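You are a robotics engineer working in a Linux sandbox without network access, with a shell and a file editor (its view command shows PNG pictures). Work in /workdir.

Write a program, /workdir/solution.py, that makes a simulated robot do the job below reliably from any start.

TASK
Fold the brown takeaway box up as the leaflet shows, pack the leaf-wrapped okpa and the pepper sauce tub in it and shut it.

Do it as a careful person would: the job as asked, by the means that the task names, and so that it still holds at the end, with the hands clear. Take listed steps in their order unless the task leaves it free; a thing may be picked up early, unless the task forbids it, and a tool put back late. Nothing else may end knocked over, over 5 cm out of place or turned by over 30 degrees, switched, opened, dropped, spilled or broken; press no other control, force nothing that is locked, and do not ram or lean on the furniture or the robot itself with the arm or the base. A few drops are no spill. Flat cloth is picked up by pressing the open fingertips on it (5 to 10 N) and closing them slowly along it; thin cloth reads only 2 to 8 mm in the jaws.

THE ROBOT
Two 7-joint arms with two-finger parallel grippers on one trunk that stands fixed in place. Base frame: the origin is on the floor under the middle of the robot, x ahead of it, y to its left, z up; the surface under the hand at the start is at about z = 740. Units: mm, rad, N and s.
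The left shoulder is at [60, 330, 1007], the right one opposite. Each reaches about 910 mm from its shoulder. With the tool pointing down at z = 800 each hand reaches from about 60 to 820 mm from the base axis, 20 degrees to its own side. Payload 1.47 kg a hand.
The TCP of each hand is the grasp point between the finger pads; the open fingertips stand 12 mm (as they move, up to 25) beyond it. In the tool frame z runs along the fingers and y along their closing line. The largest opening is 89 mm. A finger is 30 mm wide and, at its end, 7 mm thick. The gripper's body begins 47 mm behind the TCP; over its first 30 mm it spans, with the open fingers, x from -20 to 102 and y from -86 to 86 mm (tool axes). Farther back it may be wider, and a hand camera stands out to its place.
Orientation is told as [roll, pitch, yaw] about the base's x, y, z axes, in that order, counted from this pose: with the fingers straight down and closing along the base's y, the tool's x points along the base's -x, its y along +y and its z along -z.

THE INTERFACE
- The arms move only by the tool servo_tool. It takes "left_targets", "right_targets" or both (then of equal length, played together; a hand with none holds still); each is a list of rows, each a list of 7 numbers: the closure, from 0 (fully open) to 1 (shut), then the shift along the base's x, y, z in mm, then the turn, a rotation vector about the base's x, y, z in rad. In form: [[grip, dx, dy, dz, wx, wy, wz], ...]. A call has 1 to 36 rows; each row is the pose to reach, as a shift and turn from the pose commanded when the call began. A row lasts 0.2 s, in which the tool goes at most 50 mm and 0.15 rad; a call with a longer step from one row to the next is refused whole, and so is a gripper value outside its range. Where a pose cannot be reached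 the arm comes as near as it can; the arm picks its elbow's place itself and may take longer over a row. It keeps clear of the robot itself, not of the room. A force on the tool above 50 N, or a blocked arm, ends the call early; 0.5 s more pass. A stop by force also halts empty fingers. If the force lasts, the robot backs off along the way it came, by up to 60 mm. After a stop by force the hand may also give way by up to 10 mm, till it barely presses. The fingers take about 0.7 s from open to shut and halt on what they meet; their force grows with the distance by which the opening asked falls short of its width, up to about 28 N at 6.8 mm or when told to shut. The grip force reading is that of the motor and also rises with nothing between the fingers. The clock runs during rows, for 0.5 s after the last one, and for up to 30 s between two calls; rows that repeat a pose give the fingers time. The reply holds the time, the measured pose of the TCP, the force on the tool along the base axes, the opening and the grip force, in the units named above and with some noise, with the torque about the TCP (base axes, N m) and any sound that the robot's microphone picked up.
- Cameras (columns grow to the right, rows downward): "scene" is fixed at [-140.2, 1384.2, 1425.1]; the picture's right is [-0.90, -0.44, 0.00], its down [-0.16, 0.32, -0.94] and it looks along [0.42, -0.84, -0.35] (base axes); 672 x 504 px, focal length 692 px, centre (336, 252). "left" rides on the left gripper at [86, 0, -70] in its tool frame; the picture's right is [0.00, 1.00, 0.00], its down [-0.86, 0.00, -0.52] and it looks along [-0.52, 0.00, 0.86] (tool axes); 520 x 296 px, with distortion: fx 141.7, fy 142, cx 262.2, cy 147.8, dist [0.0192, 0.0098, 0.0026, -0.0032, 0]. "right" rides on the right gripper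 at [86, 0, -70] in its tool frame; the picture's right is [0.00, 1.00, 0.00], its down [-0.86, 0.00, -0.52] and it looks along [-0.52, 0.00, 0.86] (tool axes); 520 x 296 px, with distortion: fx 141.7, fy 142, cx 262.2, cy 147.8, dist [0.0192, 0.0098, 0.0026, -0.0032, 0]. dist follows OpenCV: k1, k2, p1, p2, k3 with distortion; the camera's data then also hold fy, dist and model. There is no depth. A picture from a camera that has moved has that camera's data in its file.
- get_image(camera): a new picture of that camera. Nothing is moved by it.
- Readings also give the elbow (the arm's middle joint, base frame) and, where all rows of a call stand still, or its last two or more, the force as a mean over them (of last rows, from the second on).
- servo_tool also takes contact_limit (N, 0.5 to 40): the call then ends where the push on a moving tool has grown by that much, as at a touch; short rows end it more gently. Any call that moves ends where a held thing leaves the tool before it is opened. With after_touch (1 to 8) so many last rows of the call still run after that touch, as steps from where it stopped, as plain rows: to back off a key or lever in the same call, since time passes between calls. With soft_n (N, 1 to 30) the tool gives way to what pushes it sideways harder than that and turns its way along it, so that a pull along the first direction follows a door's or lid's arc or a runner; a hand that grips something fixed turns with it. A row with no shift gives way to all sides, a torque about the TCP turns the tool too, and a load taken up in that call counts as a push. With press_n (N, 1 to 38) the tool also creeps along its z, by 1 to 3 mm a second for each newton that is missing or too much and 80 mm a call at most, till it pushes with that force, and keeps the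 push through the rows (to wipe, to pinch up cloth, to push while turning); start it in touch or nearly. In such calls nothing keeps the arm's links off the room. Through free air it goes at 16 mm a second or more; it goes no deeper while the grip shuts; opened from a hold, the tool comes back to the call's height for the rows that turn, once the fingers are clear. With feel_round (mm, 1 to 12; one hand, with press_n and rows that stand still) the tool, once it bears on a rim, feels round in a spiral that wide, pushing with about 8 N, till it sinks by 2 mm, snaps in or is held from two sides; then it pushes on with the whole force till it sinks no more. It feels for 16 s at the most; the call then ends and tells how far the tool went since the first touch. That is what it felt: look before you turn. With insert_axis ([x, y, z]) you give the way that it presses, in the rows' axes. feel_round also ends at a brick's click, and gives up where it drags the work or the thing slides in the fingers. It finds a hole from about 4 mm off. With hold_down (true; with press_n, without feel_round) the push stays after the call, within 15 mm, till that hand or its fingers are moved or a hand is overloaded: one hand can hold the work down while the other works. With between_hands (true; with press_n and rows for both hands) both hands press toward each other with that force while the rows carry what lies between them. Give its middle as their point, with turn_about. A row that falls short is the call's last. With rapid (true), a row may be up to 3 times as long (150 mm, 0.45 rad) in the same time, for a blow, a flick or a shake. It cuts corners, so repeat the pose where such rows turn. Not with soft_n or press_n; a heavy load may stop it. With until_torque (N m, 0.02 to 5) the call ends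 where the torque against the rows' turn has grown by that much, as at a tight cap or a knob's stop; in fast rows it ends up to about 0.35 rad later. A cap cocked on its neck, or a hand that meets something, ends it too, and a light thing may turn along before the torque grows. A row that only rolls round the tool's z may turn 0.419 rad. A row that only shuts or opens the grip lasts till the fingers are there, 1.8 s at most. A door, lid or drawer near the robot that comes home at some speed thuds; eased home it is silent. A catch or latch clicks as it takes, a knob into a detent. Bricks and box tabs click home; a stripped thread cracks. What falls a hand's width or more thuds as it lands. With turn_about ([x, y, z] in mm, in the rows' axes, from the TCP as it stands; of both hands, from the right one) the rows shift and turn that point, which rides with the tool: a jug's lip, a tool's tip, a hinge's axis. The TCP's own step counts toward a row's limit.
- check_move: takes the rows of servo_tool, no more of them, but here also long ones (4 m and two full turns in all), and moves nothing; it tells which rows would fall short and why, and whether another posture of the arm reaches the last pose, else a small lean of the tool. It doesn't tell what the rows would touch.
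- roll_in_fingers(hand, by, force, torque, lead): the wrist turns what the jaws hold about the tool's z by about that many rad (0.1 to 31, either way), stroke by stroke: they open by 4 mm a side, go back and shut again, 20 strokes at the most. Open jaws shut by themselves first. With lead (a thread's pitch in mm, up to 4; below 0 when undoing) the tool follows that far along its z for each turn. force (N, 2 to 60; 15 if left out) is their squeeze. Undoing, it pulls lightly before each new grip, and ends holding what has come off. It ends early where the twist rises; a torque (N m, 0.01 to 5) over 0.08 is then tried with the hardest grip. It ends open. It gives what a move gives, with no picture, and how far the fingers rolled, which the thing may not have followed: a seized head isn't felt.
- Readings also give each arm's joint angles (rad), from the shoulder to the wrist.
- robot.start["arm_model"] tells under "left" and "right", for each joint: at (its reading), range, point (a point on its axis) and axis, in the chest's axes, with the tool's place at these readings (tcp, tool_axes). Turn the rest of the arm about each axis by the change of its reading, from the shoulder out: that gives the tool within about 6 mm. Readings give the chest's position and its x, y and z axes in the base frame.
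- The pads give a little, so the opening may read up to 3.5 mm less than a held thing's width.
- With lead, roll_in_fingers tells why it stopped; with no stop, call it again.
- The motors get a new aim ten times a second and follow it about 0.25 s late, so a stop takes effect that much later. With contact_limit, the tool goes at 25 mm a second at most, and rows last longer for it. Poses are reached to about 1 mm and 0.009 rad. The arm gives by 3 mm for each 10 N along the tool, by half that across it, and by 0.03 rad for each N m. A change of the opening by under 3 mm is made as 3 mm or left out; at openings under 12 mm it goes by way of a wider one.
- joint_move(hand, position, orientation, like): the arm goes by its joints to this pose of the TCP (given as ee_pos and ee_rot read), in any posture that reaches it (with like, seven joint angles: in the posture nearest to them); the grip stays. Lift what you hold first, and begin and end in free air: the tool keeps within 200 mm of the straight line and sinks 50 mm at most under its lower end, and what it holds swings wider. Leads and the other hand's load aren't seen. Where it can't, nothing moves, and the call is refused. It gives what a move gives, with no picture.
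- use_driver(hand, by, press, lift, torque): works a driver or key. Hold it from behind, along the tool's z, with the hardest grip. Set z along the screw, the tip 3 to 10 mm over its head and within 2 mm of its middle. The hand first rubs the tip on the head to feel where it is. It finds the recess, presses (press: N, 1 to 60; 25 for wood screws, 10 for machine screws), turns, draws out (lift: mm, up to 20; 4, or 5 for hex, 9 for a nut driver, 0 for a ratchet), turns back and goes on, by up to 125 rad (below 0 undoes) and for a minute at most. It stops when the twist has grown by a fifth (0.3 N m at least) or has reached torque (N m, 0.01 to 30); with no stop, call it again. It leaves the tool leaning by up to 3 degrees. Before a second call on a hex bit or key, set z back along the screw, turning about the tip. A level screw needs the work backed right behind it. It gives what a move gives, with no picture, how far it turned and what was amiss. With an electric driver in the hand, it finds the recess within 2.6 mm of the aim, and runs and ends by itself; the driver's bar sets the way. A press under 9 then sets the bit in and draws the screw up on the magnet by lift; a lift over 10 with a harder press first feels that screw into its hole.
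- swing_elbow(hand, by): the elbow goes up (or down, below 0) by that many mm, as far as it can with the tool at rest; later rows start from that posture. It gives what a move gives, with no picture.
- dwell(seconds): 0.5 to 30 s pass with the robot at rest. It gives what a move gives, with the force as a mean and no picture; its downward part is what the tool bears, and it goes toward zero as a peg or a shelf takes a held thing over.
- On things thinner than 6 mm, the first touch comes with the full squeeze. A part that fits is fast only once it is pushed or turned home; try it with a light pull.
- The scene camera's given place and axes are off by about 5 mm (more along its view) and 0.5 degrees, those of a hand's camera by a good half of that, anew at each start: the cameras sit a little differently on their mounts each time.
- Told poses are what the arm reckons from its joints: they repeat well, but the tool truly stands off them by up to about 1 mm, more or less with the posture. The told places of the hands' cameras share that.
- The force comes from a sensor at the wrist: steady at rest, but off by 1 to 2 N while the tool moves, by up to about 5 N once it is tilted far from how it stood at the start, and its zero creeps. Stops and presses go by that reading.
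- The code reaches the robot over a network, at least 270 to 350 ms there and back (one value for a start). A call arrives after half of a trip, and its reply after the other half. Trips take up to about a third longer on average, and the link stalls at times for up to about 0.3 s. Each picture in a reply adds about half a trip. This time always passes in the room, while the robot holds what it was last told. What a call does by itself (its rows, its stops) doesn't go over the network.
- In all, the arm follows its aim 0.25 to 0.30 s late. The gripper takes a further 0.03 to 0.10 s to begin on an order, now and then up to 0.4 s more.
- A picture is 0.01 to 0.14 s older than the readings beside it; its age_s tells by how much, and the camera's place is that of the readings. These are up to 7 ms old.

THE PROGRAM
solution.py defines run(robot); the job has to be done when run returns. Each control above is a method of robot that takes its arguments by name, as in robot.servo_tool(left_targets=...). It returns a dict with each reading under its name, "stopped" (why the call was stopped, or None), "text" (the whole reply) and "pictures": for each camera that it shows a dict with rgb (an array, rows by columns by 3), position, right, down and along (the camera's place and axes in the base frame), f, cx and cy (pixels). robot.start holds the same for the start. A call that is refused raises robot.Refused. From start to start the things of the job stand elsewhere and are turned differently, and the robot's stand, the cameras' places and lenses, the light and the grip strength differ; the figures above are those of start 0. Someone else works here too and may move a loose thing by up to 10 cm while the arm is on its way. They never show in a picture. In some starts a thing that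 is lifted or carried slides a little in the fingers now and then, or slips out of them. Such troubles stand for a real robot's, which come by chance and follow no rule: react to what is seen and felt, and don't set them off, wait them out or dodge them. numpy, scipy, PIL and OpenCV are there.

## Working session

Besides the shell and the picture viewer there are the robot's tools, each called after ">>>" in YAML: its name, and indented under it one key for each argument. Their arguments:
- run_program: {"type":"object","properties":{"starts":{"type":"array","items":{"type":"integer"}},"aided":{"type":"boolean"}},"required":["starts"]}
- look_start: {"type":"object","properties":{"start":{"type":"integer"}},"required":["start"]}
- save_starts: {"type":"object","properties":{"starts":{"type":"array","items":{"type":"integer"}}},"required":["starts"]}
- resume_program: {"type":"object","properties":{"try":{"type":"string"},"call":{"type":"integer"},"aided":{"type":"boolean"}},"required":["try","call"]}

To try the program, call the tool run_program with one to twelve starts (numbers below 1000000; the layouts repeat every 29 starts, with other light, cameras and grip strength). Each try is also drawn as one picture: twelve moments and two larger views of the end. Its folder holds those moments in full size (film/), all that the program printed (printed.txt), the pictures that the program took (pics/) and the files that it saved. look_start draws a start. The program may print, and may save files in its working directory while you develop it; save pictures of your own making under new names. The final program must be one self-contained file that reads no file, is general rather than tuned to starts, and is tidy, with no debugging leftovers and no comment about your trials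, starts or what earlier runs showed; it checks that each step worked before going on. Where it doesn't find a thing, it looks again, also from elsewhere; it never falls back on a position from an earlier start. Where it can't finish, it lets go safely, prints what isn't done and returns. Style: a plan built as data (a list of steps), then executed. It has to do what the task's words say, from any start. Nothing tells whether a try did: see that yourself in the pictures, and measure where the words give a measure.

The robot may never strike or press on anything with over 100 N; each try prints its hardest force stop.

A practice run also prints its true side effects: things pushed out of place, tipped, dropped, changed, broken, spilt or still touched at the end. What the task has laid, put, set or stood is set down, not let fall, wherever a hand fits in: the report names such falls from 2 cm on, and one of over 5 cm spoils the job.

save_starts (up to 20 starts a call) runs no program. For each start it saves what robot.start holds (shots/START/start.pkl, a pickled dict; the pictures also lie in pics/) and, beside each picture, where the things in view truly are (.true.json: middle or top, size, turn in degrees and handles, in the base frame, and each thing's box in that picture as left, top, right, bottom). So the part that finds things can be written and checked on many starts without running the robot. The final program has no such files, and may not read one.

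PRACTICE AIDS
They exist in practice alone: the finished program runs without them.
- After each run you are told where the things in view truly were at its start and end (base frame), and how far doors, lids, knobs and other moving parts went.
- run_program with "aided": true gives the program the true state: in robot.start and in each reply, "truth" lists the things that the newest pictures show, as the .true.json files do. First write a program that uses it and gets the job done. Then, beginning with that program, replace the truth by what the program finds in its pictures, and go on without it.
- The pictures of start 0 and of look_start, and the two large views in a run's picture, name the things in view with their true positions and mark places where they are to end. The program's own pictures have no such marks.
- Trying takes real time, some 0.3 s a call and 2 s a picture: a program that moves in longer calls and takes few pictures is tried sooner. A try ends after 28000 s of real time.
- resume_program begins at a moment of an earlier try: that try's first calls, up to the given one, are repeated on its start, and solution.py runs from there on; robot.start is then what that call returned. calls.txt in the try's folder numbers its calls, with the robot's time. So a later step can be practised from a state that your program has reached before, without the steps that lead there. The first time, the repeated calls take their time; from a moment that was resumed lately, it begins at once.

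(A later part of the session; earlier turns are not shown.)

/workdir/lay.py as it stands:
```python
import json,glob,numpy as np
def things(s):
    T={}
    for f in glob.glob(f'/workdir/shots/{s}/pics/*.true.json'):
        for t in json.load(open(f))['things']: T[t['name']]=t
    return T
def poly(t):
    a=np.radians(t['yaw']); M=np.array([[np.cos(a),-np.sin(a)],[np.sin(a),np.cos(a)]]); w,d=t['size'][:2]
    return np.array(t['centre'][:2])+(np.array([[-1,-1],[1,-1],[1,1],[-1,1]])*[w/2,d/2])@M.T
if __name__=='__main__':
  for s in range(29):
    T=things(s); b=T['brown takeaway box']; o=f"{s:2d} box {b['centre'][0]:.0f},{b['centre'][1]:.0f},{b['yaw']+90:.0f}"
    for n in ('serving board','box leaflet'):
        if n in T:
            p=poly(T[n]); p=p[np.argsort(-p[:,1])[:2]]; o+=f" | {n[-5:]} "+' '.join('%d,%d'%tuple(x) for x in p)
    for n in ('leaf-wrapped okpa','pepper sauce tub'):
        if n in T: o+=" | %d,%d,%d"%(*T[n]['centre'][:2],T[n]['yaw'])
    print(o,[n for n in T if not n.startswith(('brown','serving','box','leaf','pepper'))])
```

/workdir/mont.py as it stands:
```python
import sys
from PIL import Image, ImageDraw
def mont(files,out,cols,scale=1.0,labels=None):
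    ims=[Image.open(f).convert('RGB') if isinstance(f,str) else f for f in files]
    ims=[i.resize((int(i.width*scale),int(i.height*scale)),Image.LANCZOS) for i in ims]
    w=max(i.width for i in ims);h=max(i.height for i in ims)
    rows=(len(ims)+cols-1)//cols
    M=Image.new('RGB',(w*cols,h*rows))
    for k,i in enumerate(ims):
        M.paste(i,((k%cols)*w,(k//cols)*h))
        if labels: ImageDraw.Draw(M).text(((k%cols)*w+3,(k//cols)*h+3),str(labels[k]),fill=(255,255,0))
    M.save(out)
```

```bash
cd /workdir && cat src/p5*.py
```

```text
# ---------------------------------------------------------------- ways to work on the box
# Each class is one way of doing a step. poses(frame) gives the pairs of poses that have to be
# free for it with the box at that place, and run(job) does it.

class Pinch:
    """A hand that pinches a side wall at u, leaning by pitch, while the tray is tipped by tilt."""

    def __init__(self, hand, side, yaw, tilt=0, pitch=0, u=0):
        self.hand, self.side, self.yaw, self.tilt, self.pitch, self.u = hand, side, yaw, tilt, pitch, u

    def pose(self, frame, height=16, gap=0, slope=88):
        s, (out, up) = SIGN[self.side], cs(slope) * height
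        point = [END, 0, CARD / 2] + rot(Y, self.tilt) @ [self.u - END, s * (SIDE + out), up]
        return frame.pose(*point, self.yaw, (self.pitch, s * (90 - slope)), gap)

    def take(self, job, height=16):
        rig, hand, name = job.rig, self.hand, f'{self.side} side'
        job.travel(hand, drawn_back(self.pose(job.box.frame, height, 44), 110))
        job.look(hand)
        astride = self.pose(job.box.frame, height, 44, min(job.box.angles[name] + 4, 88))
        rig.go({hand: [drawn_back(astride, 55), astride]}, step=20, wait=1)
        rig.holding.add(hand)
        rig.go({hand: [self.pose(job.box.frame, height, gap) for gap in (30, 20, 10, 0)]}, wait=4)
        if not 1 < rig.pose(hand)[6] < 9:
            raise Failed('the side wall is not in the fingers')
        job.box = job.box.with_angles({name: max(87, job.box.angles[name])})

    def release(self, job):
        job.rig.grip(self.hand, 24)
        job.rig.withdraw(self.hand)


def slide_box(job, goal):
    """Take the box by a side wall and slide it to the goal, round whatever is in the way."""
    start = job.box.frame
    change = start.change_to(goal)
    paths = []
    for via in product((0, -60, 60), (0, 60, 120, -60), (0, -0.5, 0.5)):
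        middle = start.place + change / 2 + np.multiply(via, [1, 1, change[2]])
        places = np.r_[np.linspace(start.place, middle, 6), np.linspace(middle, start.place + change, 6)[1:]]
        paths.append([Frame(*place) for place in places])
    pinches = [Pinch(hand, side, yaw, job.box.angles['base']) for hand, side, yaw in product(HANDS, HANDS, (180, 0))
               if job.box.angles[f'{side} side'] > 60]

    def clearance(choice, floor):
        path, pinch = choice
        gaps = [job.room.query(Box(frame, job.box.angles).placed())[0].min() for frame in path]
        least = min(ROOMY, min(gaps) + max(0, ROOMY - min(gaps[0], gaps[-1])))
        if least <= floor:
            return least
        return min(least, job.clearance([{pinch.hand: pinch.pose(frame, gap=44)} for frame in path], floor))

    path, pinch = best_of(product(paths, pinches), clearance)
    job.make_room(pinch.hand, [pinch.pose(frame) for frame in path])
    pinch.take(job)
    path[0] = job.box.frame
    job.rig.go({pinch.hand: [pinch.pose(frame, 17.5) for frame in path]}, step=15, turn=4, wait=2)
    job.box = Box(goal, job.box.angles)
    pinch.release(job)
    job.look(pinch.hand)


def best_of(choices, clearance):
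    """The first choice with plenty of room, or else the one with most."""
    best, most = None, -ROOMY
    for choice in choices:
        room = clearance(choice, most)
        if room > most:
            best, most = choice, room
        if most >= ROOMY:
            break
    if best is None:
        raise Failed('there is no room to work')
    return best


class EdgeWork:
    """One hand lifts a flat flap by its edge while the other holds the box down."""

    def __init__(self, hand, yaw, crease, outward, length, hold):
        self.hand, self.holder, self.yaw, self.length, self.hold = hand, OTHER[hand], yaw, length, hold
        self.crease, self.outward = np.array(crease, float), np.array(outward, float)

    def holding(self, frame, w=CARD):
        u, v, yaw, lean = self.hold
        return resting_on(frame.pose(u, v, 0, yaw, lean), w)

    def pad(self, frame, out, w, lean=5, gap=44):
        """The pose with the outer pad's lower edge this far out from the crease, and this high."""
        back, up = gap / 2 * cs(lean)
        return frame.pose(*self.crease + self.outward * (out - back), w + up, self.yaw, self.outward * lean, gap)

    def hover(self, frame):
        return self.pad(frame, self.length + 6, 100)

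    def take_hold(self, job):
        job.travel(self.hand, self.hover(job.box.frame))
        job.travel(self.holder, self.holding(job.box.frame, 110))
        job.look(self.hand, self.holder)
        job.rig.hold_down(self.holder, self.holding(job.box.frame), 30)
        job.look(self.hand)

    def touch_table(self, job):
        """Bring the pad down beside the flap's edge. Gives the height at which it grazes the table."""
        rig, frame, out = job.rig, job.box.frame, self.length + 6
        rig.go({self.hand: [self.pad(frame, out, 25), self.pad(frame, out, 5)]}, wait=2)
        unloaded, w = rig.force(self.hand), 0.5
        while w > -3.5:
            rig.go({self.hand: self.pad(frame, out, w)}, step=2, wait=2)
            if (rig.force(self.hand) - unloaded)[2] > 1.3:
                break
            w -= 0.8
        return w, unloaded

    def catch(self, job, push, angles):
        """Press the pad against the edge and raise it by friction. Gives whether it came along."""
        rig, frame = job.rig, job.box.frame
        outward = frame.axes @ np.r_[self.outward, 0]
        w, unloaded = self.touch_table(job)
        rows = [self.pad(frame, 6 + self.length * cs(angle)[0], w + (self.length - 3) * cs(angle)[1])
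                for angle in [0] * 12 + list(angles)]
        rig.go({self.hand: rows}, wait=1, press_n=push, insert_axis=(-outward).tolist())
        return np.linalg.norm(rig.force(self.hand) - unloaded) > 2

    def back_off(self, job):
        job.rig.go({self.hand: shifted(job.rig.aims[self.hand], job.box.frame.axes @ np.r_[self.outward * 24, 0])},
                   step=10, wait=3)
        job.rig.settle(self.hand)


class FoldFlap(EdgeWork):
    """Lift a flap, fold it well beyond upright and let it spring back."""

    def __init__(self, name, hand, yaw, u, hold):
        crease, outward = PANELS[name][1:3]
        length, self.overfold = {'side': (WALL, 151), 'wing': (WING, 162), 'flap': (FLAP, 128)}[name.split()[-1]]
        super().__init__(hand, yaw, (u, crease[1]), outward, length, hold)
        self.name = name

    def behind(self, frame, angle):
        """The pose with the pad on the flap's outer face."""
        out, up = (self.length - 10) * cs(angle) + CARD / 2 * cs(angle - 90)
        return self.pad(frame, out, CARD / 2 + up, np.interp(angle, [70, 120], [5, 28]))

    def poses(self, frame):
        mine = (self.behind(frame, self.overfold), self.pad(frame, self.length + 16, 0), self.hover(frame))
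        return [{self.hand: pose, self.holder: self.holding(frame)} for pose in mine] + [
            {self.hand: self.hover(frame), self.holder: self.holding(frame, 110)}]

    def raise_edge(self, job):
        """Each catch leaves the edge a little higher, till the pad can take it half way up."""
        for push, top in ((11, 28), (8, 50), (12, 28), (8, 50)):
            caught = self.catch(job, push, np.linspace(0, top, 7)[1:])
            self.back_off(job)
            if caught and top > 45:
                return
        raise Failed(f'the edge of the {self.name} does not come up')

    def run(self, job):
        rig, hand = job.rig, self.hand
        self.take_hold(job)
        frame, angle = job.box.frame, job.box.angles[self.name]
        if angle < 30:
            self.raise_edge(job)
            rig.go({hand: [self.pad(frame, self.length + 8, 4)] + [self.behind(frame, a) for a in (15, 30, 45)]}, step=10)
        else:
            rig.go({hand: [self.pad(frame, self.length + 6, 30), self.behind(frame, min(angle - 20, 60))]}, step=15)
        rig.go({hand: [self.behind(frame, a) for a in np.linspace(60, self.overfold, 12)]})
        rig.dwell(9)
        rig.go({hand: [self.behind(frame, a) for a in np.linspace(self.overfold, self.overfold / 2, 6)]})
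        rig.withdraw(hand)
        rig.withdraw(self.holder)
        job.box = job.box.with_angles({ear: -15 for ear, (parent, *_) in PANELS.items() if parent == self.name})
        job.inspect([self.name], 0.7 * self.crease[0])


def side_folds(job):
    """The ways to raise a side wall that is still down."""
    points = job.box.placed()
    raised = cKDTree(np.vstack([points[points[:, 2] > TABLE + 8], [0, 0, 0]]))
    stances = ((0, 0, 22), (0, 0, 10), (-40, -22, 8), (40, 22, 8))
    for (u, lengthwise, away), swap, yaw, holder_yaw, side in product(
            stances, (False, True), (180, 0), (180, 0, 90, -90), HANDS):
        hold = (u, -38 * SIGN[side], holder_yaw, (lengthwise, -away * SIGN[side]))
        way = FoldFlap(f'{side} side', OTHER[side] if swap else side, yaw, u, hold)
        pose = way.holding(job.box.frame)
        if job.box.angles[way.name] < 65 and gap_to(raised, hand_balls(tcp_of(pose), tool_axes(pose), 0)) > 3:
            yield way


class FoldEars:
    """Push both ears of a side wall round while the other hand pinches the opposite wall."""

    def __init__(self, side):
        self.hand, self.s = side, SIGN[side]
        self.pinch = Pinch(OTHER[side], OTHER[side], 180)
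        self.ears = {f'{side} front ear': -1, f'{side} back ear': 1}

    def behind(self, frame, end, angle, height=22, off=0):
        """The pose with a corner of the shut fingers on the ear's outer face."""
        out, up = cs(82)
        upward, inward, outward = np.array([0, self.s * out, up]), np.array([0, -self.s * up, out]), end * X
        along, across = 40 * cs(angle) + (CARD / 2 + off) * cs(angle - 90)
        corner = np.array([end * 73.2, self.s * SIDE, CARD / 2]) + height * upward + along * outward + across * inward
        return frame.pose(*corner + 15 * outward + np.interp(angle, [90, 91], [-12, 12]) * inward, 180, (0, self.s * 8))

    def poses(self, frame):
        return [{self.hand: self.behind(frame, end, angle, height, off), self.pinch.hand: self.pinch.pose(frame)}
                for end in (1, -1) for angle, height, off in ((0, 22, 28), (0, 90, 28), (95, 22, 0))]

    def run(self, job):
        rig, hand = job.rig, self.hand
        flat = {name: end for name, end in self.ears.items() if job.box.angles[name] < 65}
        job.travel(hand, self.behind(job.box.frame, next(iter(flat.values()), -1), 0, 110, 28))
        self.pinch.take(job)
        job.look(hand)
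        frame = job.box.frame
        for end in flat.values():
            rig.go({hand: [self.behind(frame, end, 0, height, 28) for height in (80, 22)]})
            rig.go({hand: [self.behind(frame, end, a) for a in (*range(0, 91, 10), *np.linspace(91, 160, 8))]}, step=8)
            rig.dwell(8)
            rig.go({hand: [self.behind(frame, end, a) for a in (140, 120, 100)] + [self.behind(frame, end, 100, 80)]})
        rig.withdraw(hand)
        self.pinch.release(job)
        job.box = job.box.with_angles(dict.fromkeys(flat, 87) | {f'{hand} side': 74})
        upright = Pinch(hand, hand, 180)
        upright.take(job)
        upright.release(job)
        job.inspect(flat)


class RollFront(EdgeWork):
    """Raise the front wall, roll its inner half over the ears and press the tabs into their slots."""

    def __init__(self):
        super().__init__('right', -90, (-END, 0), (-1, 0), 105.4, (35, 0, 90, (22, 0)))

    def inner_pad(self, frame, u, w, lean, gap):
        back, down = gap / 2 * cs(lean)
        return frame.pose(u - back, 0, w - down, self.yaw, (-lean, 0), gap)

    def finger_back(self, frame, out, w, lean=25, gap=0):
        return self.inner_pad(frame, *np.array([-END - out, w]) - 7 * cs(lean), lean, gap)

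    def rolling(self, frame, angle, lean):
        """The jaws astride the upright wall, with the inner wall turned down by this angle."""
        u, w = np.array([-68.8, 51.4]) + 34 * cs(-angle) + CARD / 2 * cs(90 - angle)
        return self.inner_pad(frame, u, w, lean, (u + 79) / cs(lean)[0])

    def palm(self, frame, w, gap, lean=53):
        return frame.pose(-78.6 + gap / 2, 5, w, self.yaw, (0, -lean), gap)

    def poses(self, frame):
        mine = (self.finger_back(frame, 125, 9), self.rolling(frame, 15, 14), self.rolling(frame, 75, 1),
                self.palm(frame, 20, 14), self.hover(frame))
        return [{self.hand: pose, self.holder: self.holding(frame)} for pose in mine]

    def run(self, job):
        rig, hand = job.rig, self.hand
        self.take_hold(job)
        frame = job.box.frame
        self.catch(job, 11, (3, 6, 9))
        kink = [self.pad(frame, 44 + 54 * cs(angle)[0], 50 * cs(angle)[1]) for angle in range(25, 66, 5)]
        rig.go({hand: kink}, step=3)
        rig.go({hand: [self.pad(frame, 95, 45), self.pad(frame, 115, 45), self.hover(frame)]}, wait=2)
        rig.settle(hand)
        job.box = job.box.with_angles({'wall top': 8})
        job.fit([job.view(hand)], ['inner wall'])
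        frame = job.box.frame
        rig.go({hand: [self.finger_back(frame, 125, w) for w in (70, 9)]}, wait=2)
        rig.go({hand: [self.finger_back(frame, *point) for point in (
            (96, 9), (91, 22), (82, 38), (65, 58), (44, 73), (21, 80, 20), (0, 83, 15, 20), (-14, 82, 15, 40),
            (-27, 77, 15, 47), (-38, 66, 18, 47))]}, step=5)
        for turn in ((0, 20), (15, 14), (30, 8), (45, 5), (60, 3), (75, 1)):
            rig.go({hand: self.rolling(frame, *turn)}, step=4, wait=2)
        rig.go({hand: self.palm(frame, 22, 13, 0)}, step=4, wait=4)
        rig.go({hand: [self.palm(frame, 26, 13, 25), self.palm(frame, 33, 13)]}, step=3, turn=4, wait=2)
        rig.heard = ''
        for gap in (9, 0, 15, 0, 15, 0, 15):
            rig.go({hand: opened(rig.aims[hand], gap)}, wait=10, press_n=36, hold_down=True, insert_axis=[0, 0, -1])
            if rig.heard.count('click') >= 2:
                break
        rig.go({hand: self.palm(frame, 40, 18)}, step=4, wait=3)
        rig.withdraw(hand)
        rig.withdraw(self.holder)
        job.box = job.box.with_angles({'front wall': 89, 'wall top': 87, 'inner wall': 93, 'left side': 89, 'right side': 89})
        job.inspect()
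```

```bash
cd /workdir && cat src/p6*.py src/p7*.py; cat dev.py build.py; cat L
```

```text
class TipTray:
    """Pinch a side wall and tip the tray about the back crease, through these tilts."""

    def __init__(self, hand, side, yaw, tilts):
        self.hand, self.side, self.yaw, self.tilts = hand, side, yaw, tilts

    def pinch(self, tilt):
        camera_on_top = self.yaw == 180
        return Pinch(self.hand, self.side, self.yaw, tilt, tilt - max(self.tilts) * (0.5 if camera_on_top else 0.3), 25)

    def poses(self, frame):
        return [{self.hand: drawn_back(self.pinch(tilt).pose(frame, 22, 44), back)}
                for tilt, back in (*product(self.tilts, [0]), (self.tilts[0], 110), (self.tilts[-1], 60))]

    def run(self, job):
        self.pinch(self.tilts[0]).take(job, 22)
        for first, last in pairwise(self.tilts):
            path = [self.pinch(tilt).pose(job.box.frame, 22.5) for tilt in np.linspace(first, last, 24)]
            job.rig.go({self.hand: path}, wait=2)
            if last > 80:
                job.rig.dwell(9)
                job.box = job.box.with_angles({'back wall': self.tilts[-1]})
        job.box = job.box.with_angles({'base': self.tilts[-1]})
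        self.pinch(self.tilts[-1]).release(job)
        job.inspect(['base', 'back wall'], 100)


def tray_tips(*tilts):
    return lambda job: [TipTray(hand, side, yaw, (job.box.angles['base'], *tilts))
                        for hand, side, yaw in product(HANDS, HANDS, (0, 180))]


def lid_folds(name, u, yaws, hold):
    """The ways to fold a flap of the lid, which has to lie on the table for it."""
    def ways(job):
        if job.box.angles['base'] < job.box.angles['back wall'] / 2:
            return tray_tips(job.box.angles['back wall'])(job)
        return [FoldFlap(name, 'left', yaw, u, hold) for yaw in yaws]
    return ways


class Pack:
    """Pick up a piece of food and set it down at a spot (u, v) in the tray."""

    LOW, HIGH = 62, 125

    def __init__(self, food, spot, hand, yaw):
        self.food, self.spot, self.hand, self.yaw = food, spot, hand, yaw

    def over_spot(self, frame, w):
        return frame.pose(*self.spot, w, self.yaw, gap=self.food.squeeze)

    def poses(self, frame):
        return [{self.hand: self.over_spot(frame, w)} for w in (10, self.HIGH)]

    def grasp(self, job, place):
        """The pose low over the food from which the wrist has the shortest turn to the spot."""
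        arm, goal = job.rig.arms[self.hand], self.over_spot(job.box.frame, self.LOW)
        turns = [0, 180] if self.food is OKPA else goal[3] - place.heading + np.array([0, 45, -45, 90, -90])
        roll = arm.solve(goal)[6]

        def clearance(pose, _):
            ends = [arm.solve(shifted(pose, rise * Z)) for rise in (-50, self.HIGH - self.LOW)]
            if any(joints is None or abs(joints[6] - roll) > 2.4 for joints in ends):
                return -np.inf
            return min(gap_to(job.leaflet, arm.balls(joints, pose[6])) for joints in ends)

        poses = [place.pose(0, 0, self.LOW, turn, gap=72) for turn in turns]
        return best_of(sorted(poses, key=lambda pose: abs(wrap(pose[3] - goal[3]))), clearance)

    def pick_up(self, job):
        rig, hand = job.rig, self.hand
        place = job.seek(self.food)
        for rise in (self.HIGH - self.LOW, 0):
            job.travel(hand, shifted(self.grasp(job, place), rise * Z))
            place, before = self.food.find(job.view(hand), job.floor, place), place
            if place is None or np.linalg.norm(place.origin - before.origin) > 20:
                raise Failed(f'the {self.food.name} has moved')
        pose = self.grasp(job, place)
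        rig.go({hand: pose}, wait=2)
        rig.go({hand: shifted(pose, -self.LOW * Z)}, step=3, contact_limit=3)
        ground = rig.pose(hand)[2] - TABLE
        if ground > BOARD_TOP + 5:
            raise Failed(f'something is in the way beside the {self.food.name}')
        pose = shifted(pose, (ground + 5 - self.LOW) * Z)
        rig.go({hand: [opened(pose, gap) for gap in (72, 64, 58, 54, self.food.squeeze)]}, wait=4)
        self.check_grip(job)

    def check_grip(self, job):
        if not self.food.squeeze + 0.6 < job.rig.pose(self.hand)[6] < 60:
            raise Failed(f'the {self.food.name} is not in the fingers')

    def carry(self, job, pose):
        """Take the food over the walls to this place."""
        path = [shifted(end, (TABLE + 78 - end[2]) * Z) for end in (job.rig.aims[self.hand], pose)]
        job.rig.go({self.hand: path}, step=20, turn=5, wait=2)
        self.check_grip(job)

    def lower(self, job):
        """Go down till the food meets something. Gives the height of the fingertips then."""
        rig = job.rig
        rig.go({self.hand: shifted(rig.aims[self.hand], (TABLE + 2 - rig.aims[self.hand][2]) * Z)}, step=3, contact_limit=2)
        return rig.pose(self.hand)[2] - TABLE

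    def run(self, job):
        rig, hand = job.rig, self.hand
        job.make_room(hand, [self.over_spot(job.box.frame, self.HIGH)])
        self.pick_up(job)
        origin = rig.aims[hand]
        try:
            self.carry(job, self.over_spot(job.box.frame, 0))
            job.look(hand)
            self.carry(job, self.over_spot(job.box.frame, 0))
            if self.lower(job) > 30:
                raise Failed(f'the {self.food.name} does not go down into the box')
        except Failed:
            self.check_grip(job)
            self.carry(job, origin)
            self.lower(job)
            raise
        finally:
            rig.grip(hand, 61)
            rig.withdraw(hand)
        job.check_packed(self.food)


def packings(food, spot, yaws):
    return lambda job: [Pack(food, spot, 'right', yaw) for yaw in yaws]


def on_lid(back, lid, along, off=0):
    """The point (u, w) this far along the lid and off it to the inside, with back wall and lid at these angles."""
    return [END, CARD / 2] + WALL * cs(back) + along * cs(back + lid) + off * cs(back + lid + 90)


class ShutLid:
    """The left hand brings the lid over; the right one keeps the box from sliding and tucks the flap in."""

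    def pushing(self, frame, back, lid, along, lean, gap):
        u, w = on_lid(back, lid, along, -4) + gap / 2 * cs(-lean)
        return frame.pose(u, 0, w, 90, (lean, 0), gap)

    def astride(self, frame, lid):
        """One finger on the lid and the other behind the back wall."""
        first, second = on_lid(90, lid, 72, -2), np.array([END + 2, 40])
        (u, w), (along, up) = (first + second) / 2, second - first
        return frame.pose(u, 0, w, 90, (-np.degrees(np.arctan2(up, along)), 0), np.hypot(along, up))

    def in_front(self, frame, u, w):
        u, w = [u, w] - 15 * cs(25)
        return frame.pose(u, 0, w, 0, (-25, 0), 50)

    def tucking(self, frame, lid, flap, along, push):
        u, w = on_lid(90, lid, LID) + along * cs(90 + lid + flap) + CARD / 2 * cs(lid + flap)
        return self.in_front(frame, u + push, w)

    def behind(self, frame):
        return frame.pose(275, 0, 100, 90, (55, 0))

    def poses(self, frame):
        return [{'left': self.behind(frame), 'right': self.in_front(frame, -110, 120)},
                {'left': self.pushing(frame, 90, 30, 72, 40, 30), 'right': self.in_front(frame, -79, 42)},
                {'left': self.astride(frame, 78), 'right': self.tucking(frame, 77, 104, 18, 4)},
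                {'left': self.astride(frame, 93), 'right': self.in_front(frame, -150, 130)}]

    def run(self, job):
        rig = job.rig
        job.travel('left', self.behind(job.box.frame))
        job.travel('right', self.in_front(job.box.frame, -110, 120))
        job.look('right', 'left')
        frame = job.box.frame
        rig.holding.update(HANDS)
        rig.go({'right': [self.in_front(frame, u, w) for u, w in ((-90, 80), (-90, 42), (-79, 42))]}, step=15)
        rig.go({'left': [self.behind(frame)] + [self.pushing(frame, *stage) for stage in (
            (40, 2, 100, 55, 0), (50, 8, 85, 55, 0), (65, 10, 72, 50, 0), (80, 12, 72, 45, 0), (88, 18, 72, 40, 0),
            (90, 30, 72, 40, 30), (90, 45, 72, 38, 70))]}, step=10, turn=4, wait=1)
        rig.go({'left': self.astride(frame, 58)}, step=5, turn=4, wait=2)
        rig.go({'right': [self.in_front(frame, -105, w) for w in (50, 85)]}, step=15)
        rig.go({'left': self.astride(frame, 66)}, step=5, turn=4, wait=2)
        rig.go({'right': [self.tucking(frame, 66, flap, 22, push)
                          for flap, push in ((74, -4), (85, 0), (95, 2), (104, 4))]}, step=3, wait=2)
        rig.go({'right': [self.tucking(frame, lid, 104, 18, 4) for lid in (70, 74, 77)],
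                'left': [self.astride(frame, lid + 1) for lid in (70, 74, 77)]}, step=2, wait=2)
        rig.go({'right': [self.in_front(frame, -85, 80), self.in_front(frame, -150, 130)]}, step=10, wait=1)
        rig.go({'left': [self.astride(frame, lid) for lid in (82, 86, 90, 93)]}, step=2, wait=2)
        rig.dwell(9)
        rig.go({'left': drawn_back(rig.aims['left'], 15)}, step=3)
        rig.withdraw('left')
        rig.holding.clear()
        job.box = job.box.with_angles({'back wall': 88, 'lid': 92, 'flap': 87})
        job.inspect(['lid'])


# ---------------------------------------------------------------- the plan
# ways(job) gives the ways to do a step, station is where the box best lies for it (x, y, heading),
# and the step is done when the panels' angles are within their ranges and the food is in the box.
Step = namedtuple('Step', 'title ways station angles food', defaults=({}, ()))
TRIES = 6
UP, SQUARE = (65, 115), (78, 104)
ACROSS, ASLANT, ALONG = (430, 215, 0), (430, 110, 50), (440, 110, 85)

PLAN = [
    Step('raise the sides', side_folds, ACROSS, {'left side': UP, 'right side': UP}),
    Step('turn the right ears in', lambda job: [FoldEars('right')], ACROSS, {'right front ear': UP, 'right back ear': UP}),
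    Step('turn the left ears in', lambda job: [FoldEars('left')], ACROSS, {'left front ear': UP, 'left back ear': UP}),
    Step('raise the front wall and lock it', lambda job: [RollFront()], (485, 205, 10),
         {'front wall': SQUARE, 'wall top': SQUARE, 'inner wall': SQUARE}),
    Step('raise the back wall', tray_tips(90, 46), ASLANT, {'back wall': (30, 95)}),
    Step('fold the left wing', lid_folds('left wing', 200, (180, 0), (180, -50, 180, (-27, 10))), ASLANT,
         {'left wing': (83, 115)}),
    Step('fold the flap', lid_folds('flap', 269.7, (90, -90), (150, 0, -90, (-20, 0))), ALONG, {'flap': (58, 100)}),
    Step('fold the right wing', lid_folds('right wing', 205, (180, 0), (200, 45, -90, (-20, 0))), ALONG,
         {'right wing': (83, 115)}),
    Step('set the tray down', tray_tips(0), ALONG, {'base': (-8, 8)}),
    Step('pack the okpa', packings(OKPA, (30, 0), (90, -90)), ALONG, food=[OKPA.name]),
    Step('pack the sauce tub', packings(TUB, (-30, 0), (180, 0)), ALONG, food=[TUB.name]),
    Step('shut the lid', lambda job: [ShutLid()], ALONG, {'back wall': SQUARE, 'lid': SQUARE}),
]


def is_done(job, step):
    return job.packed >= set(step.food) and all(
        low <= job.box.angles[name] <= high for name, (low, high) in step.angles.items())


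def stations(job, station):
    """Places for the box, the best first: where it lies if that is near the station, then round the station."""
    here = job.box.frame
    if max(job.box.angles['left side'], job.box.angles['right side']) < UP[0]:
        return [here]
    best = Frame(*station)
    offsets = product(range(-60, 101, 20), range(-80, 121, 20), range(-30, 31, 10))
    frames = sorted((Frame(*best.place + offset) for offset in offsets), key=best.distance_to)
    return [here, *frames] if here.distance_to(best) < 60 else frames


def do(job, step):
    """Choose a place and a way with room enough, bring the box there and work on it."""
    def clearance(choice, floor):
        frame, way = choice
        least = ROOMY if frame is job.box.frame else job.room.query(Box(frame, job.box.angles).placed())[0].min() - 5
        return min(least, job.clearance(way.poses(frame), floor)) if least > floor else least

    frame, way = best_of(product(stations(job, step.station), step.ways(job)), clearance)
    for _ in range(3):
        if job.box.frame.distance_to(frame) > 12:
            slide_box(job, frame)
    way.run(job)


def carry_out(job, step):
    """Work at a step till it is seen to be done. After a mishap the hands let go and the box is measured anew."""
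    mishap = False
    for tries_left in range(TRIES, -1, -1):
        try:
            if mishap:
                job.let_go()
            if not job.surveyed:
                job.survey()
            elif mishap:
                job.find_again(step.angles)
            if is_done(job, step):
                return True
            if tries_left:
                do(job, step)
            mishap = False
        except Failed as trouble:
            print(f'While trying to {step.title}: {trouble}')
            mishap = True
    return False


def run(robot):
    job = Job(robot)
    for number, step in enumerate(PLAN):
        if not carry_out(job, step):
            print('Not done:', '; '.join(step.title for step in PLAN[number:]))
            break
    try:
        job.let_go()
    except Failed as trouble:
        print(f'The hands may not be clear: {trouble}')


# ================================================================ practice harness (not part of the final program)
import base64, pickle, traceback, time
STATE = None
def log(*a):
    with open('log.txt', 'a') as f: print(*a, file=f)
def short(name): return ''.join(w[0] for w in name.split()).upper()
class Proxy:
    def __init__(s, robot):
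        s.r = robot; s.start = robot.start; s.Refused = robot.Refused; s.n = STATE['call'] if STATE else 0; s.T = {}; s.t = 0; s.job = None; s.prev = ''
        s.keep(robot.start)
    def keep(s, r):
        for t in r.get('truth') or []: s.T[t['name'].replace('brown takeaway box ', '')] = t
        s.t = r.get('time', s.t)
    def frame(s):
        b = s.T.get('brown takeaway box')
        return Frame(*b['centre'][:2] - END * (1 - cs(b['tilt'])[0]) * cs(b['yaw'] + 90), b['yaw'] + 90) if b else (s.job.box.frame if s.job.box else WORLD)
    def angles(s): return {short(n): round(t['now']) for n, t in sorted(s.T.items()) if abs(t.get('now', 0)) > 1.6}
    def __getattr__(s, name):
        def call(**kw):
            try: r = getattr(s.r, name)(**kw)
            except s.Refused as e:
                log('   REFUSED', name, str(e)[:200]); raise
            s.n += 1; s.keep(r)
            if name == 'get_image': return r
            F = s.frame(); rig = s.job.rig; old = rig.reading; rig.reading = r
            hands = [h for h in HANDS if h + '_targets' in kw or kw.get('hand') == h or name == 'dwell']
            o = '%d %s' % (s.n, 'J' if name == 'joint_move' else 'D' if name == 'dwell' else 'P' if 'press_n' in kw else 's')
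            for h in hands:
                o += ' %s:%.0f,%.0f,%.1f g%.0f' % (h[0], *F.local(rig.pose(h)[:3]), rig.pose(h)[6])
                f = rig.force(h) @ F.axes
                if np.abs(f).max() > 1.5: o += ' F%.0f,%.0f,%.0f' % tuple(f)
            c = gap_between(rig.balls('left'), rig.balls('right')); c2 = min(gap_to(s.job.room, rig.balls(h)) for h in HANDS)
            if c < 12: o += ' ARMS%.0f' % c
            if c2 < 5: o += ' ROOM%.0f' % c2
            rig.reading = old
            A = s.angles(); P = getattr(s, 'A', None) if 'A' in s.__dict__ else {}
            ch = [k for k in sorted(set(A) | set(P)) if abs(A.get(k, 0) - P.get(k, 0)) >= 2]
            s.A = {**P, **{k: A.get(k, 0) for k in ch}}
            o += ''.join(' %s=%d' % (k, A.get(k, 0)) for k in ch)
            b = s.T.get('brown takeaway box')
            if b:
                now = np.array([*F.place, b['tilt']])
                if 'B' not in s.__dict__ or np.abs(now - s.B).max() >= 2: s.B = now; o += ' box=%d,%d,%d,t%d' % tuple(now)
            ex = [l[:150] for l in r['text'].split('\n') if l and not l.startswith(('time', 'left_', 'right_', 'chest', 'left joints', 'right joints', 'taken', 'stops so', 'hardest', 'head pan'))]
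            if 'truth' in r and name != 'joint_move':
                for n, k in (('leaf-wrapped okpa', 'OK'), ('pepper sauce tub', 'TUB')):
                    t = s.T.get(n)
                    if t and np.abs(np.subtract(t['centre'], s.__dict__.get(k, 0))).max() >= 2: s.__dict__[k] = t['centre']; o += ' %s=%d,%d,%d,y%d,t%d' % (k, *F.local(t['centre']), wrap(t['yaw'] - F.heading), t['tilt'])
            if ex or name == 'joint_move': o += ' j%s' % np.round(r[hands[0] + '_joint angles'], 1)
            log(o, *(ex if ex else ()))
            return r
        return call
_fit_box = fit_box
def fit_box(views, box, slack=None, calibrate=False):
    b, shares, doubt = _fit_box(views, box, slack, calibrate); F = PX.frame(); A = PX.angles()
    d = np.r_[F.local(b.frame.origin)[:2], wrap(b.frame.heading - F.heading)]
    off = ''.join(' %s %.0f/%d' % (short(n), a, A.get(short(n).replace('F', 'LF') if n == 'flap' else short(n).replace('W', 'LW') if 'wing' in n else short(n), PX.T['brown takeaway box']['tilt'] if n == 'base' and PX.T else 0)) for n, a in b.angles.items() if slack and slack.get(n, 0) > 2)
    log('   fit', ''.join(v.hand[0] for v in views), 'err %.1f,%.1f,%.1f' % tuple(d), 'share', np.round(shares, 2), 'doubt %.1f' % doubt['place'], off, *(['mount', views[0].mount.round(1)] if calibrate else []))
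    return b, shares, doubt
def _logged(food, key):
    def find(*a):
        F = _finds[key](*a); t = PX.T.get(key)
        log('   food', food.name, F and F.place.round(1), t and (t['centre'], t['yaw'], t['tilt'])); return F
    return find
_finds = {'leaf-wrapped okpa': find_okpa, 'pepper sauce tub': find_tub}
_wrapped = {'okpa': _logged(OKPA, 'leaf-wrapped okpa'), 'sauce tub': _logged(TUB, 'pepper sauce tub')}
Food.find = property(lambda s: _wrapped[s.name])
_best_of = best_of
def best_of(choices, clearance):
    t = time.time(); c = _best_of(choices, clearance); dt = time.time() - t
    def tell(x):
        if isinstance(x, Frame): return str(x.place.round())
        if isinstance(x, np.ndarray): return str(x.round())
        if isinstance(x, list): return 'via %s' % x[len(x) // 2].place.round()
        return type(x).__name__ + str({k: v for k, v in vars(x).items() if k in ('hand', 'side', 'name', 'yaw')}) if hasattr(x, '__dict__') else str(x)
    if not isinstance(c, np.ndarray): log('   chose', *map(tell, c if isinstance(c, tuple) else [c]), 'room %.0f' % clearance(c, -99), '%.1fs' % dt)
    return c
_init = Failed.__init__
def _failed(self, *a): _init(self, *a); log('   FAILED', *a)
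Failed.__init__ = _failed
def save(job, tag):
    st = dict(call=PX.n, time=PX.t, place=job.box.frame.place, angles=job.box.angles, mounts=job.mounts, room=np.array(job.room.data, np.float32), board=job.board.place,
              aims=job.rig.aims, holding=job.rig.holding, packed=job.packed, start={k: PX.start[k] for k in ('arm_model', 'chest position')}, T=PX.T)
    pickle.dump(st, open('state_%s.pkl' % tag, 'wb'))
_do = do
def do(job, step):
    k = PLAN.index(step); log('== step', k, step.title, 'call', PX.n, 't=%.0f' % PX.t, PX.angles()); save(job, k); _do(job, step)
_Job = Job
class Job(_Job):
    def __init__(s, robot):
        super().__init__(robot); robot.job = s
        if STATE:
            s.box = Box(Frame(*STATE['place']), STATE['angles']); s.mounts = STATE['mounts']; s.room = cKDTree(STATE['room']); s.leaflet = cKDTree(STATE['room'][361:361 + 2580]); s.board = Frame(*STATE['board'])
            s.rig.aims = STATE['aims']; s.rig.holding = STATE['holding']; s.packed = set(STATE['packed'])
            s.surveyed = True
_run = run
def run(robot):
    global PX
    PX = Proxy(robot)
    if STATE: PX.start = {**robot.start, **STATE['start']}; PX.T = {**STATE['T'], **PX.T}
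    try:
        if 'experiment' in globals(): experiment(Job(PX))
        else: _run(PX)
    except Exception:
        log(*[l.strip()[-60:] for l in traceback.format_exc().split('\n') if 'File' in l or 'Error' in l][-5:])
    log('== end call', PX.n, 't=%.0f' % PX.t, PX.angles())
    if PX.job.box and PX.job.board: save(PX.job, 'end')
    print('t=%.0f' % PX.t, PX.angles())
"""build.py            dev build;  build.py final;  build.py RUN TAG [exp.py]  resume build;  build.py - - exp.py"""
import sys,glob,pickle,base64,py_compile
src=''.join(open(f).read() for f in sorted(glob.glob('/workdir/src/p*.py')))
a=sys.argv[1:]
if a[:1]!=['final']:
    dev=open('/workdir/dev.py').read()
    if a and a[0]!='-':
        d=glob.glob(f'/workdir/runs/{a[0]}*')[0]; raw=open(f'{d}/state_{a[1]}.pkl','rb').read(); st=pickle.loads(raw)
        dev=dev.replace('STATE = None','STATE = pickle.loads(base64.b64decode(%r))'%base64.b64encode(raw))
        line=[l for l in open(d+'/calls.txt') if l.split()[0]==str(st['call'])]
        print('resume try',d.split('/')[-1],'call',st['call'],'t=%.1f'%st['time'],line)
    src+=dev
    if len(a)>2: src+=open(a[2]).read()
open('/workdir/solution.py','w').write(src); py_compile.compile('/workdir/solution.py',doraise=True)
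#!/bin/bash
d=$(ls -d /workdir/runs/*/ | tail -1); echo $d; cat $d/log.txt
```

```bash
cd /workdir && ls runs | tail -4; ls runs/053*/pics | head -40; ./L | cut -c1-150 | head -60
```

```text
050_start20
051_start20
052_start20
053_start20
409_right.json
409_right.png
411_right.json
411_right.png
414_right.json
414_right.png
416_right.json
416_right.png
421_right.json
421_right.png
430_left.json
430_left.png
435_right.json
435_right.png
438_right.json
438_right.png
440_right.json
440_right.png
445_right.json
445_right.png
454_left.json
454_left.png
459_right.json
459_right.png
462_right.json
462_right.png
464_right.json
464_right.png
468_left.json
468_left.png
474_right.json
474_right.png
478_right.json
478_right.png
480_right.json
480_right.png
485_right.json
485_right.png
493_left.json
493_left.png
/workdir/runs/053_start20/
== step 10 pack the sauce tub call 347 t=848 {'BW': 38, 'FW': 90, 'IW': 95, 'LBE': 86, 'LFE': 90, 'LLW': 97, 'LS': 89, 'LF': 75, 'RBE': 87, 'RFE': 90,
   chose [437. 106.  84.] Pack{'hand': 'right', 'yaw': 180} room 15 0.0s
348 J r:-239,62,189.4 g89 BW=38 FW=90 IW=95 LBE=86 LF=75 LFE=90 LLW=97 LS=89 RBE=87 RFE=90 RLW=96 RS=89 WT=84 box=438,107,84,t0 j[ 1.  -0.4 -0.4  2.5 
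   food sauce tub [ 325.6 -163.3    0. ] ([326.0, -164.0, 764.0], -28.0, 0)
350 J r:-281,84,131.0 g89 j[ 0.2 -0.5  0.4  2.7  0.2  0.9 -1.1]
351 s r:-280,83,124.7 g72 OK=31,-2,19,y-90,t1 TUB=-281,83,24,y-112,t0
   food sauce tub [ 325.3 -164.     0. ] ([326.0, -164.0, 764.0], -28.0, 0)
353 J r:-282,84,61.9 g72 j[ 1.1 -0.3 -0.6  2.8 -0.3  0.6 -0.7]
   food sauce tub [ 323.9 -164.3    0. ] ([326.0, -164.0, 764.0], -28.0, 0)
355 s r:-282,85,62.4 g72
356 s r:-282,85,9.1 g72 F-0,0,2 ROOM-8 j[ 1.2 -0.1 -0.6  2.8 -0.1  0.4 -0.8] stopped in row 20 (right hand): the force on the tool changed by as much 
357 s r:-282,85,14.5 g52 ROOM-4 TUB=-280,85,25,y-112,t0
358 s r:-31,0,78.4 g52 TUB=-30,0,89,y-112,t0
   fit r err -0.5,1.3,0.1 share [0.69] doubt 0.8 
   fit r err -0.5,1.3,0.1 share [0.68] doubt 0.7 
   fit r err -0.6,1.3,0.1 share [0.69] doubt 0.8 
   FAILED the box is not where it should be
360 s r:-282,85,78.1 g52 TUB=-280,85,89,y-112,t0
361 s r:-282,85,13.8 g52 ROOM-4 TUB=-280,85,25,y-112,t0 j[ 1.2 -0.1 -0.6  2.8 -0.2  0.4 -0.8] stopped in row 24 (right hand): the force on the tool ch
362 s r:-282,85,13.3 g61 ROOM-4
363 s r:-282,85,130.1 g61
364 s r:-282,85,175.1 g61
365 J l:-17,0,157.9 g0 j[-1.   0.4  1.7  2.2 -0.5  1.1  2.4]
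366 s l:-16,1,169.4 g89
   fit l err -2.8,-1.0,0.5 share [0.97] doubt 1.1 
== step 10 pack the sauce tub call 367 t=900 {'BW': 38, 'FW': 90, 'IW': 95, 'LBE': 86, 'LFE': 90, 'LLW': 97, 'LS': 89, 'LF': 75, 'RBE': 87, 'RFE': 90,
   chose [439. 104.  85.] Pack{'hand': 'right', 'yaw': 180} room 15 0.0s
368 J l:366,-4,292.6 g89 j[-2.   0.5  1.9  1.9 -0.5  1.4  0.1]
369 s l:366,-4,279.9 g0
370 J r:-238,61,181.0 g61 j[ 1.  -0.4 -0.4  2.5 -0.2  1.  -0.8]
371 s r:-240,61,190.4 g89
   food sauce tub [ 323.5 -163.5    0. ] ([324.0, -163.0, 764.0], -28.0, 0)
373 J r:-281,86,130.7 g89 j[ 0.2 -0.5  0.4  2.7  0.2  0.9 -1.1]
374 s r:-281,86,124.9 g72
   food sauce tub [ 322.7 -163.7    0. ] ([324.0, -163.0, 764.0], -28.0, 0)
376 J r:-281,86,61.3 g72 j[ 1.1 -0.3 -0.6  2.8 -0.3  0.6 -0.7]
   food sauce tub [ 322.9 -163.4    0. ] ([324.0, -163.0, 764.0], -28.0, 0)
378 s r:-281,86,62.9 g72
379 s r:-281,86,9.0 g72 ROOM-8 j[ 1.2 -0.1 -0.6  2.8 -0.1  0.4 -0.8] stopped in row 20 (right hand): the force on the tool changed by as much as was a
380 s r:-281,86,14.7 g52 ROOM-3
381 s r:-33,-1,78.3 g52 TUB=-32,0,89,y-112,t0
   fit r err -0.5,1.4,-0.0 share [0.69] doubt 0.7 
   fit r err -0.5,1.5,-0.0 share [0.69] doubt 0.6 
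   fit r err -0.5,1.4,-0.0 share [0.69] doubt 0.7 
   FAILED the box is not where it should be
383 s r:-281,86,78.5 g52 TUB=-280,86,89,y-112,t0
384 s r:-281,86,14.0 g52 ROOM-4 TUB=-280,86,25,y-112,t0 j[ 1.1 -0.1 -0.6  2.8 -0.2  0.4 -0.8] stopped in row 24 (right hand): the force on the tool ch
385 s r:-281,86,13.8 g61 ROOM-4
386 s r:-281,86,129.8 g61
387 s r:-281,86,175.3 g61
388 J l:-18,-2,157.6 g0 j[-1.   0.4  1.7  2.2 -0.5  1.1  2.4]
389 s l:-17,-1,170.0 g89
   fit l err -2.7,-0.8,0.4 share [0.99] doubt 1.0 
== step 10 pack the sauce tub call 390 t=956 {'BW': 38, 'FW': 90, 'IW': 95, 'LBE': 86, 'LFE': 90, 'LLW': 97, 'LS': 89, 'LF': 75, 'RBE': 87, 'RFE': 90,
   chose [438. 104.  84.] Pack{'hand': 'right', 'yaw': 180} room 15 0.0s
391 J l:366,-4,293.1 g89 j[-2.   0.5  1.9  1.9 -0.5  1.4  0.1]
392 s l:365,-4,279.4 g0
393 J r:-239,61,181.4 g61 j[ 1.1 -0.4 -0.5  2.5 -0.2  1.  -0.8]
394 s r:-239,61,190.0 g89
```

View /workdir/runs/053_start20/pics/421_right.png

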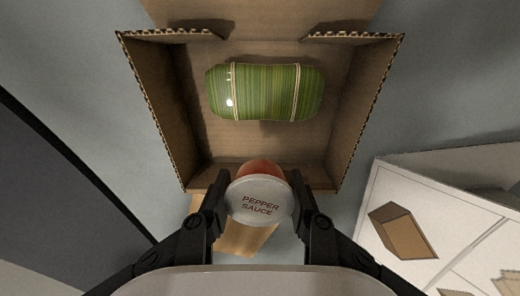

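```bash
cd /workdir && cat t7.py ed.py; cat e_close_ok.py; ls runs/053*/
```

```text
import glob,json,sys
from PIL import Image
from lay import things
from mont import mont
exec(''.join(open(f).read() for f in sorted(glob.glob('src/p*.py'))))
def load(f):
    c=json.load(open(f[:-4]+'.json')); c['rgb']=np.array(Image.open(f).convert('RGB')); v=View(c,'right',np.zeros(6),np.array([[0,0,0,1.]])); v.rgb=c['rgb']; return v
if __name__=='__main__':
  ims=[]
  for s in (0,1,16,19):
    v=load(glob.glob(f'shots/{s}/pics/*_right.png')[0]); x,y=v.project(np.array(things(s)['leaf-wrapped okpa']['centre'])).astype(int); S=np.s_[y-30:y+30,x-40:x+40]
    print(s,v.redness[y-3:y+3,x-8:x+8].mean(),v.tint[y-3:y+3,x-8:x+8].mean())
    m=np.dstack([(v.tint>0.12)&(v.redness<-0.01),v.valid,np.clip(0.5-v.redness*4,0,1)])*255
    ims+=[Image.fromarray(v.rgb[S]),Image.fromarray(m[S].astype(np.uint8))]
  mont(ims,'v/m.png',4,3)
def sub(f,a,b,n=1):
    f='/workdir/'+(f if '.' in f else __import__('glob').glob('/workdir/src/'+f+'_*.py')[0][9:])
    s=open(f).read(); assert a in s,(f,a); open(f,'w').write(s.replace(a,b) if n==0 else s.replace(a,b,n))
def between(f,a,z,b):
    f='/workdir/'+(f if '.' in f else __import__('glob').glob('/workdir/src/'+f+'_*.py')[0][9:])
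    s=open(f).read(); i=s.index(a); j=s.index(z,i) if z else len(s); open(f,'w').write(s[:i]+b+s[j:])
def item(b,name):
    b.last={**b.last,'truth':b.r.get_image(camera='right')['truth']}; t=truth(b.last)[name]; return t
def lg(b,t):
    r=b.last; log(t,r['right_finger_gap'],r['right_finger_force'],r['right_ft_force'],r['right_ee_pos'][2])
def run(robot):
    b=start(robot); F=Frame((455,107),86)
    b.go(right=F(-130,0,140,yaw=-360,lean=(-25,0),gap=50))
    R=lambda u,w,lean=25: F(u-15*cs(lean)[0],0,w-15*cs(lean)[1],yaw=-360,lean=(-lean,0),gap=50)
    b.go(right=[R(-90,80),R(-90,42),R(-79,42)],step=15); rep(b,F,'stop')
    way=[lid_push(F,bw,l,lean,gap,s,-4) for bw,l,lean,s,gap in [(40,5,55,100,0),(50,8,55,85,0),(65,10,50,72,0),(80,12,45,72,0),(88,18,40,72,0),(90,30,40,72,30)]]
    b.go(left=[F(260,0,110,yaw=90,lean=(55,0))]+way,step=10,turn=4,wait=1); rep(b,F,'up')
    b.go(left=lid_push(F,90,45,38,70,72,-4),step=10,turn=4,wait=1); rep(b,F,'45')
    b.go(left=lid_vee(F,58),step=5,turn=4,wait=2); rep(b,F,'vee58')
    b.go(right=[R(-105,50),R(-105,85)],step=15); rep(b,F,'away')
    b.go(left=lid_vee(F,66),step=5,turn=4,wait=2); rep(b,F,'vee66'); b.pic('right')
    T=lambda l,phi,r,d: R(*(flap_pt(l,phi,r)+[d,0]))
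    for phi,d in ((74,-4),(85,0),(95,2),(104,4)):
        b.go(right=T(66,phi,22,d),step=3,wait=2); rep(b,F,f'phi{phi}')
    for l in (70,74,77):
        b.go(right=T(l,104,18,4),left=lid_vee(F,l+1),step=3,wait=2); rep(b,F,f'both{l}')
    b.go(right=[R(-85,80),R(-190,130)],step=10,wait=1); rep(b,F,'free')
    for l in (82,86,90,93):
        b.go(left=lid_vee(F,l),step=3,wait=2); rep(b,F,f'vee{l}')
    dwell(b,9); rep(b,F,'dwell'); q=b.q['left'].copy()
    for d in (6,15,60):
        b.go(left=q+np.r_[-axes(q)[:,2]*d,0,0,0,0],step=5,wait=3); rep(b,F,f'up{d}')
    dwell(b,15); b.pic('left'); rep(b,F,'dwell')
calls.txt
film
film.png
log.txt
pics
printed.txt
solution.py
state_10.pkl
state_end.pkl
```

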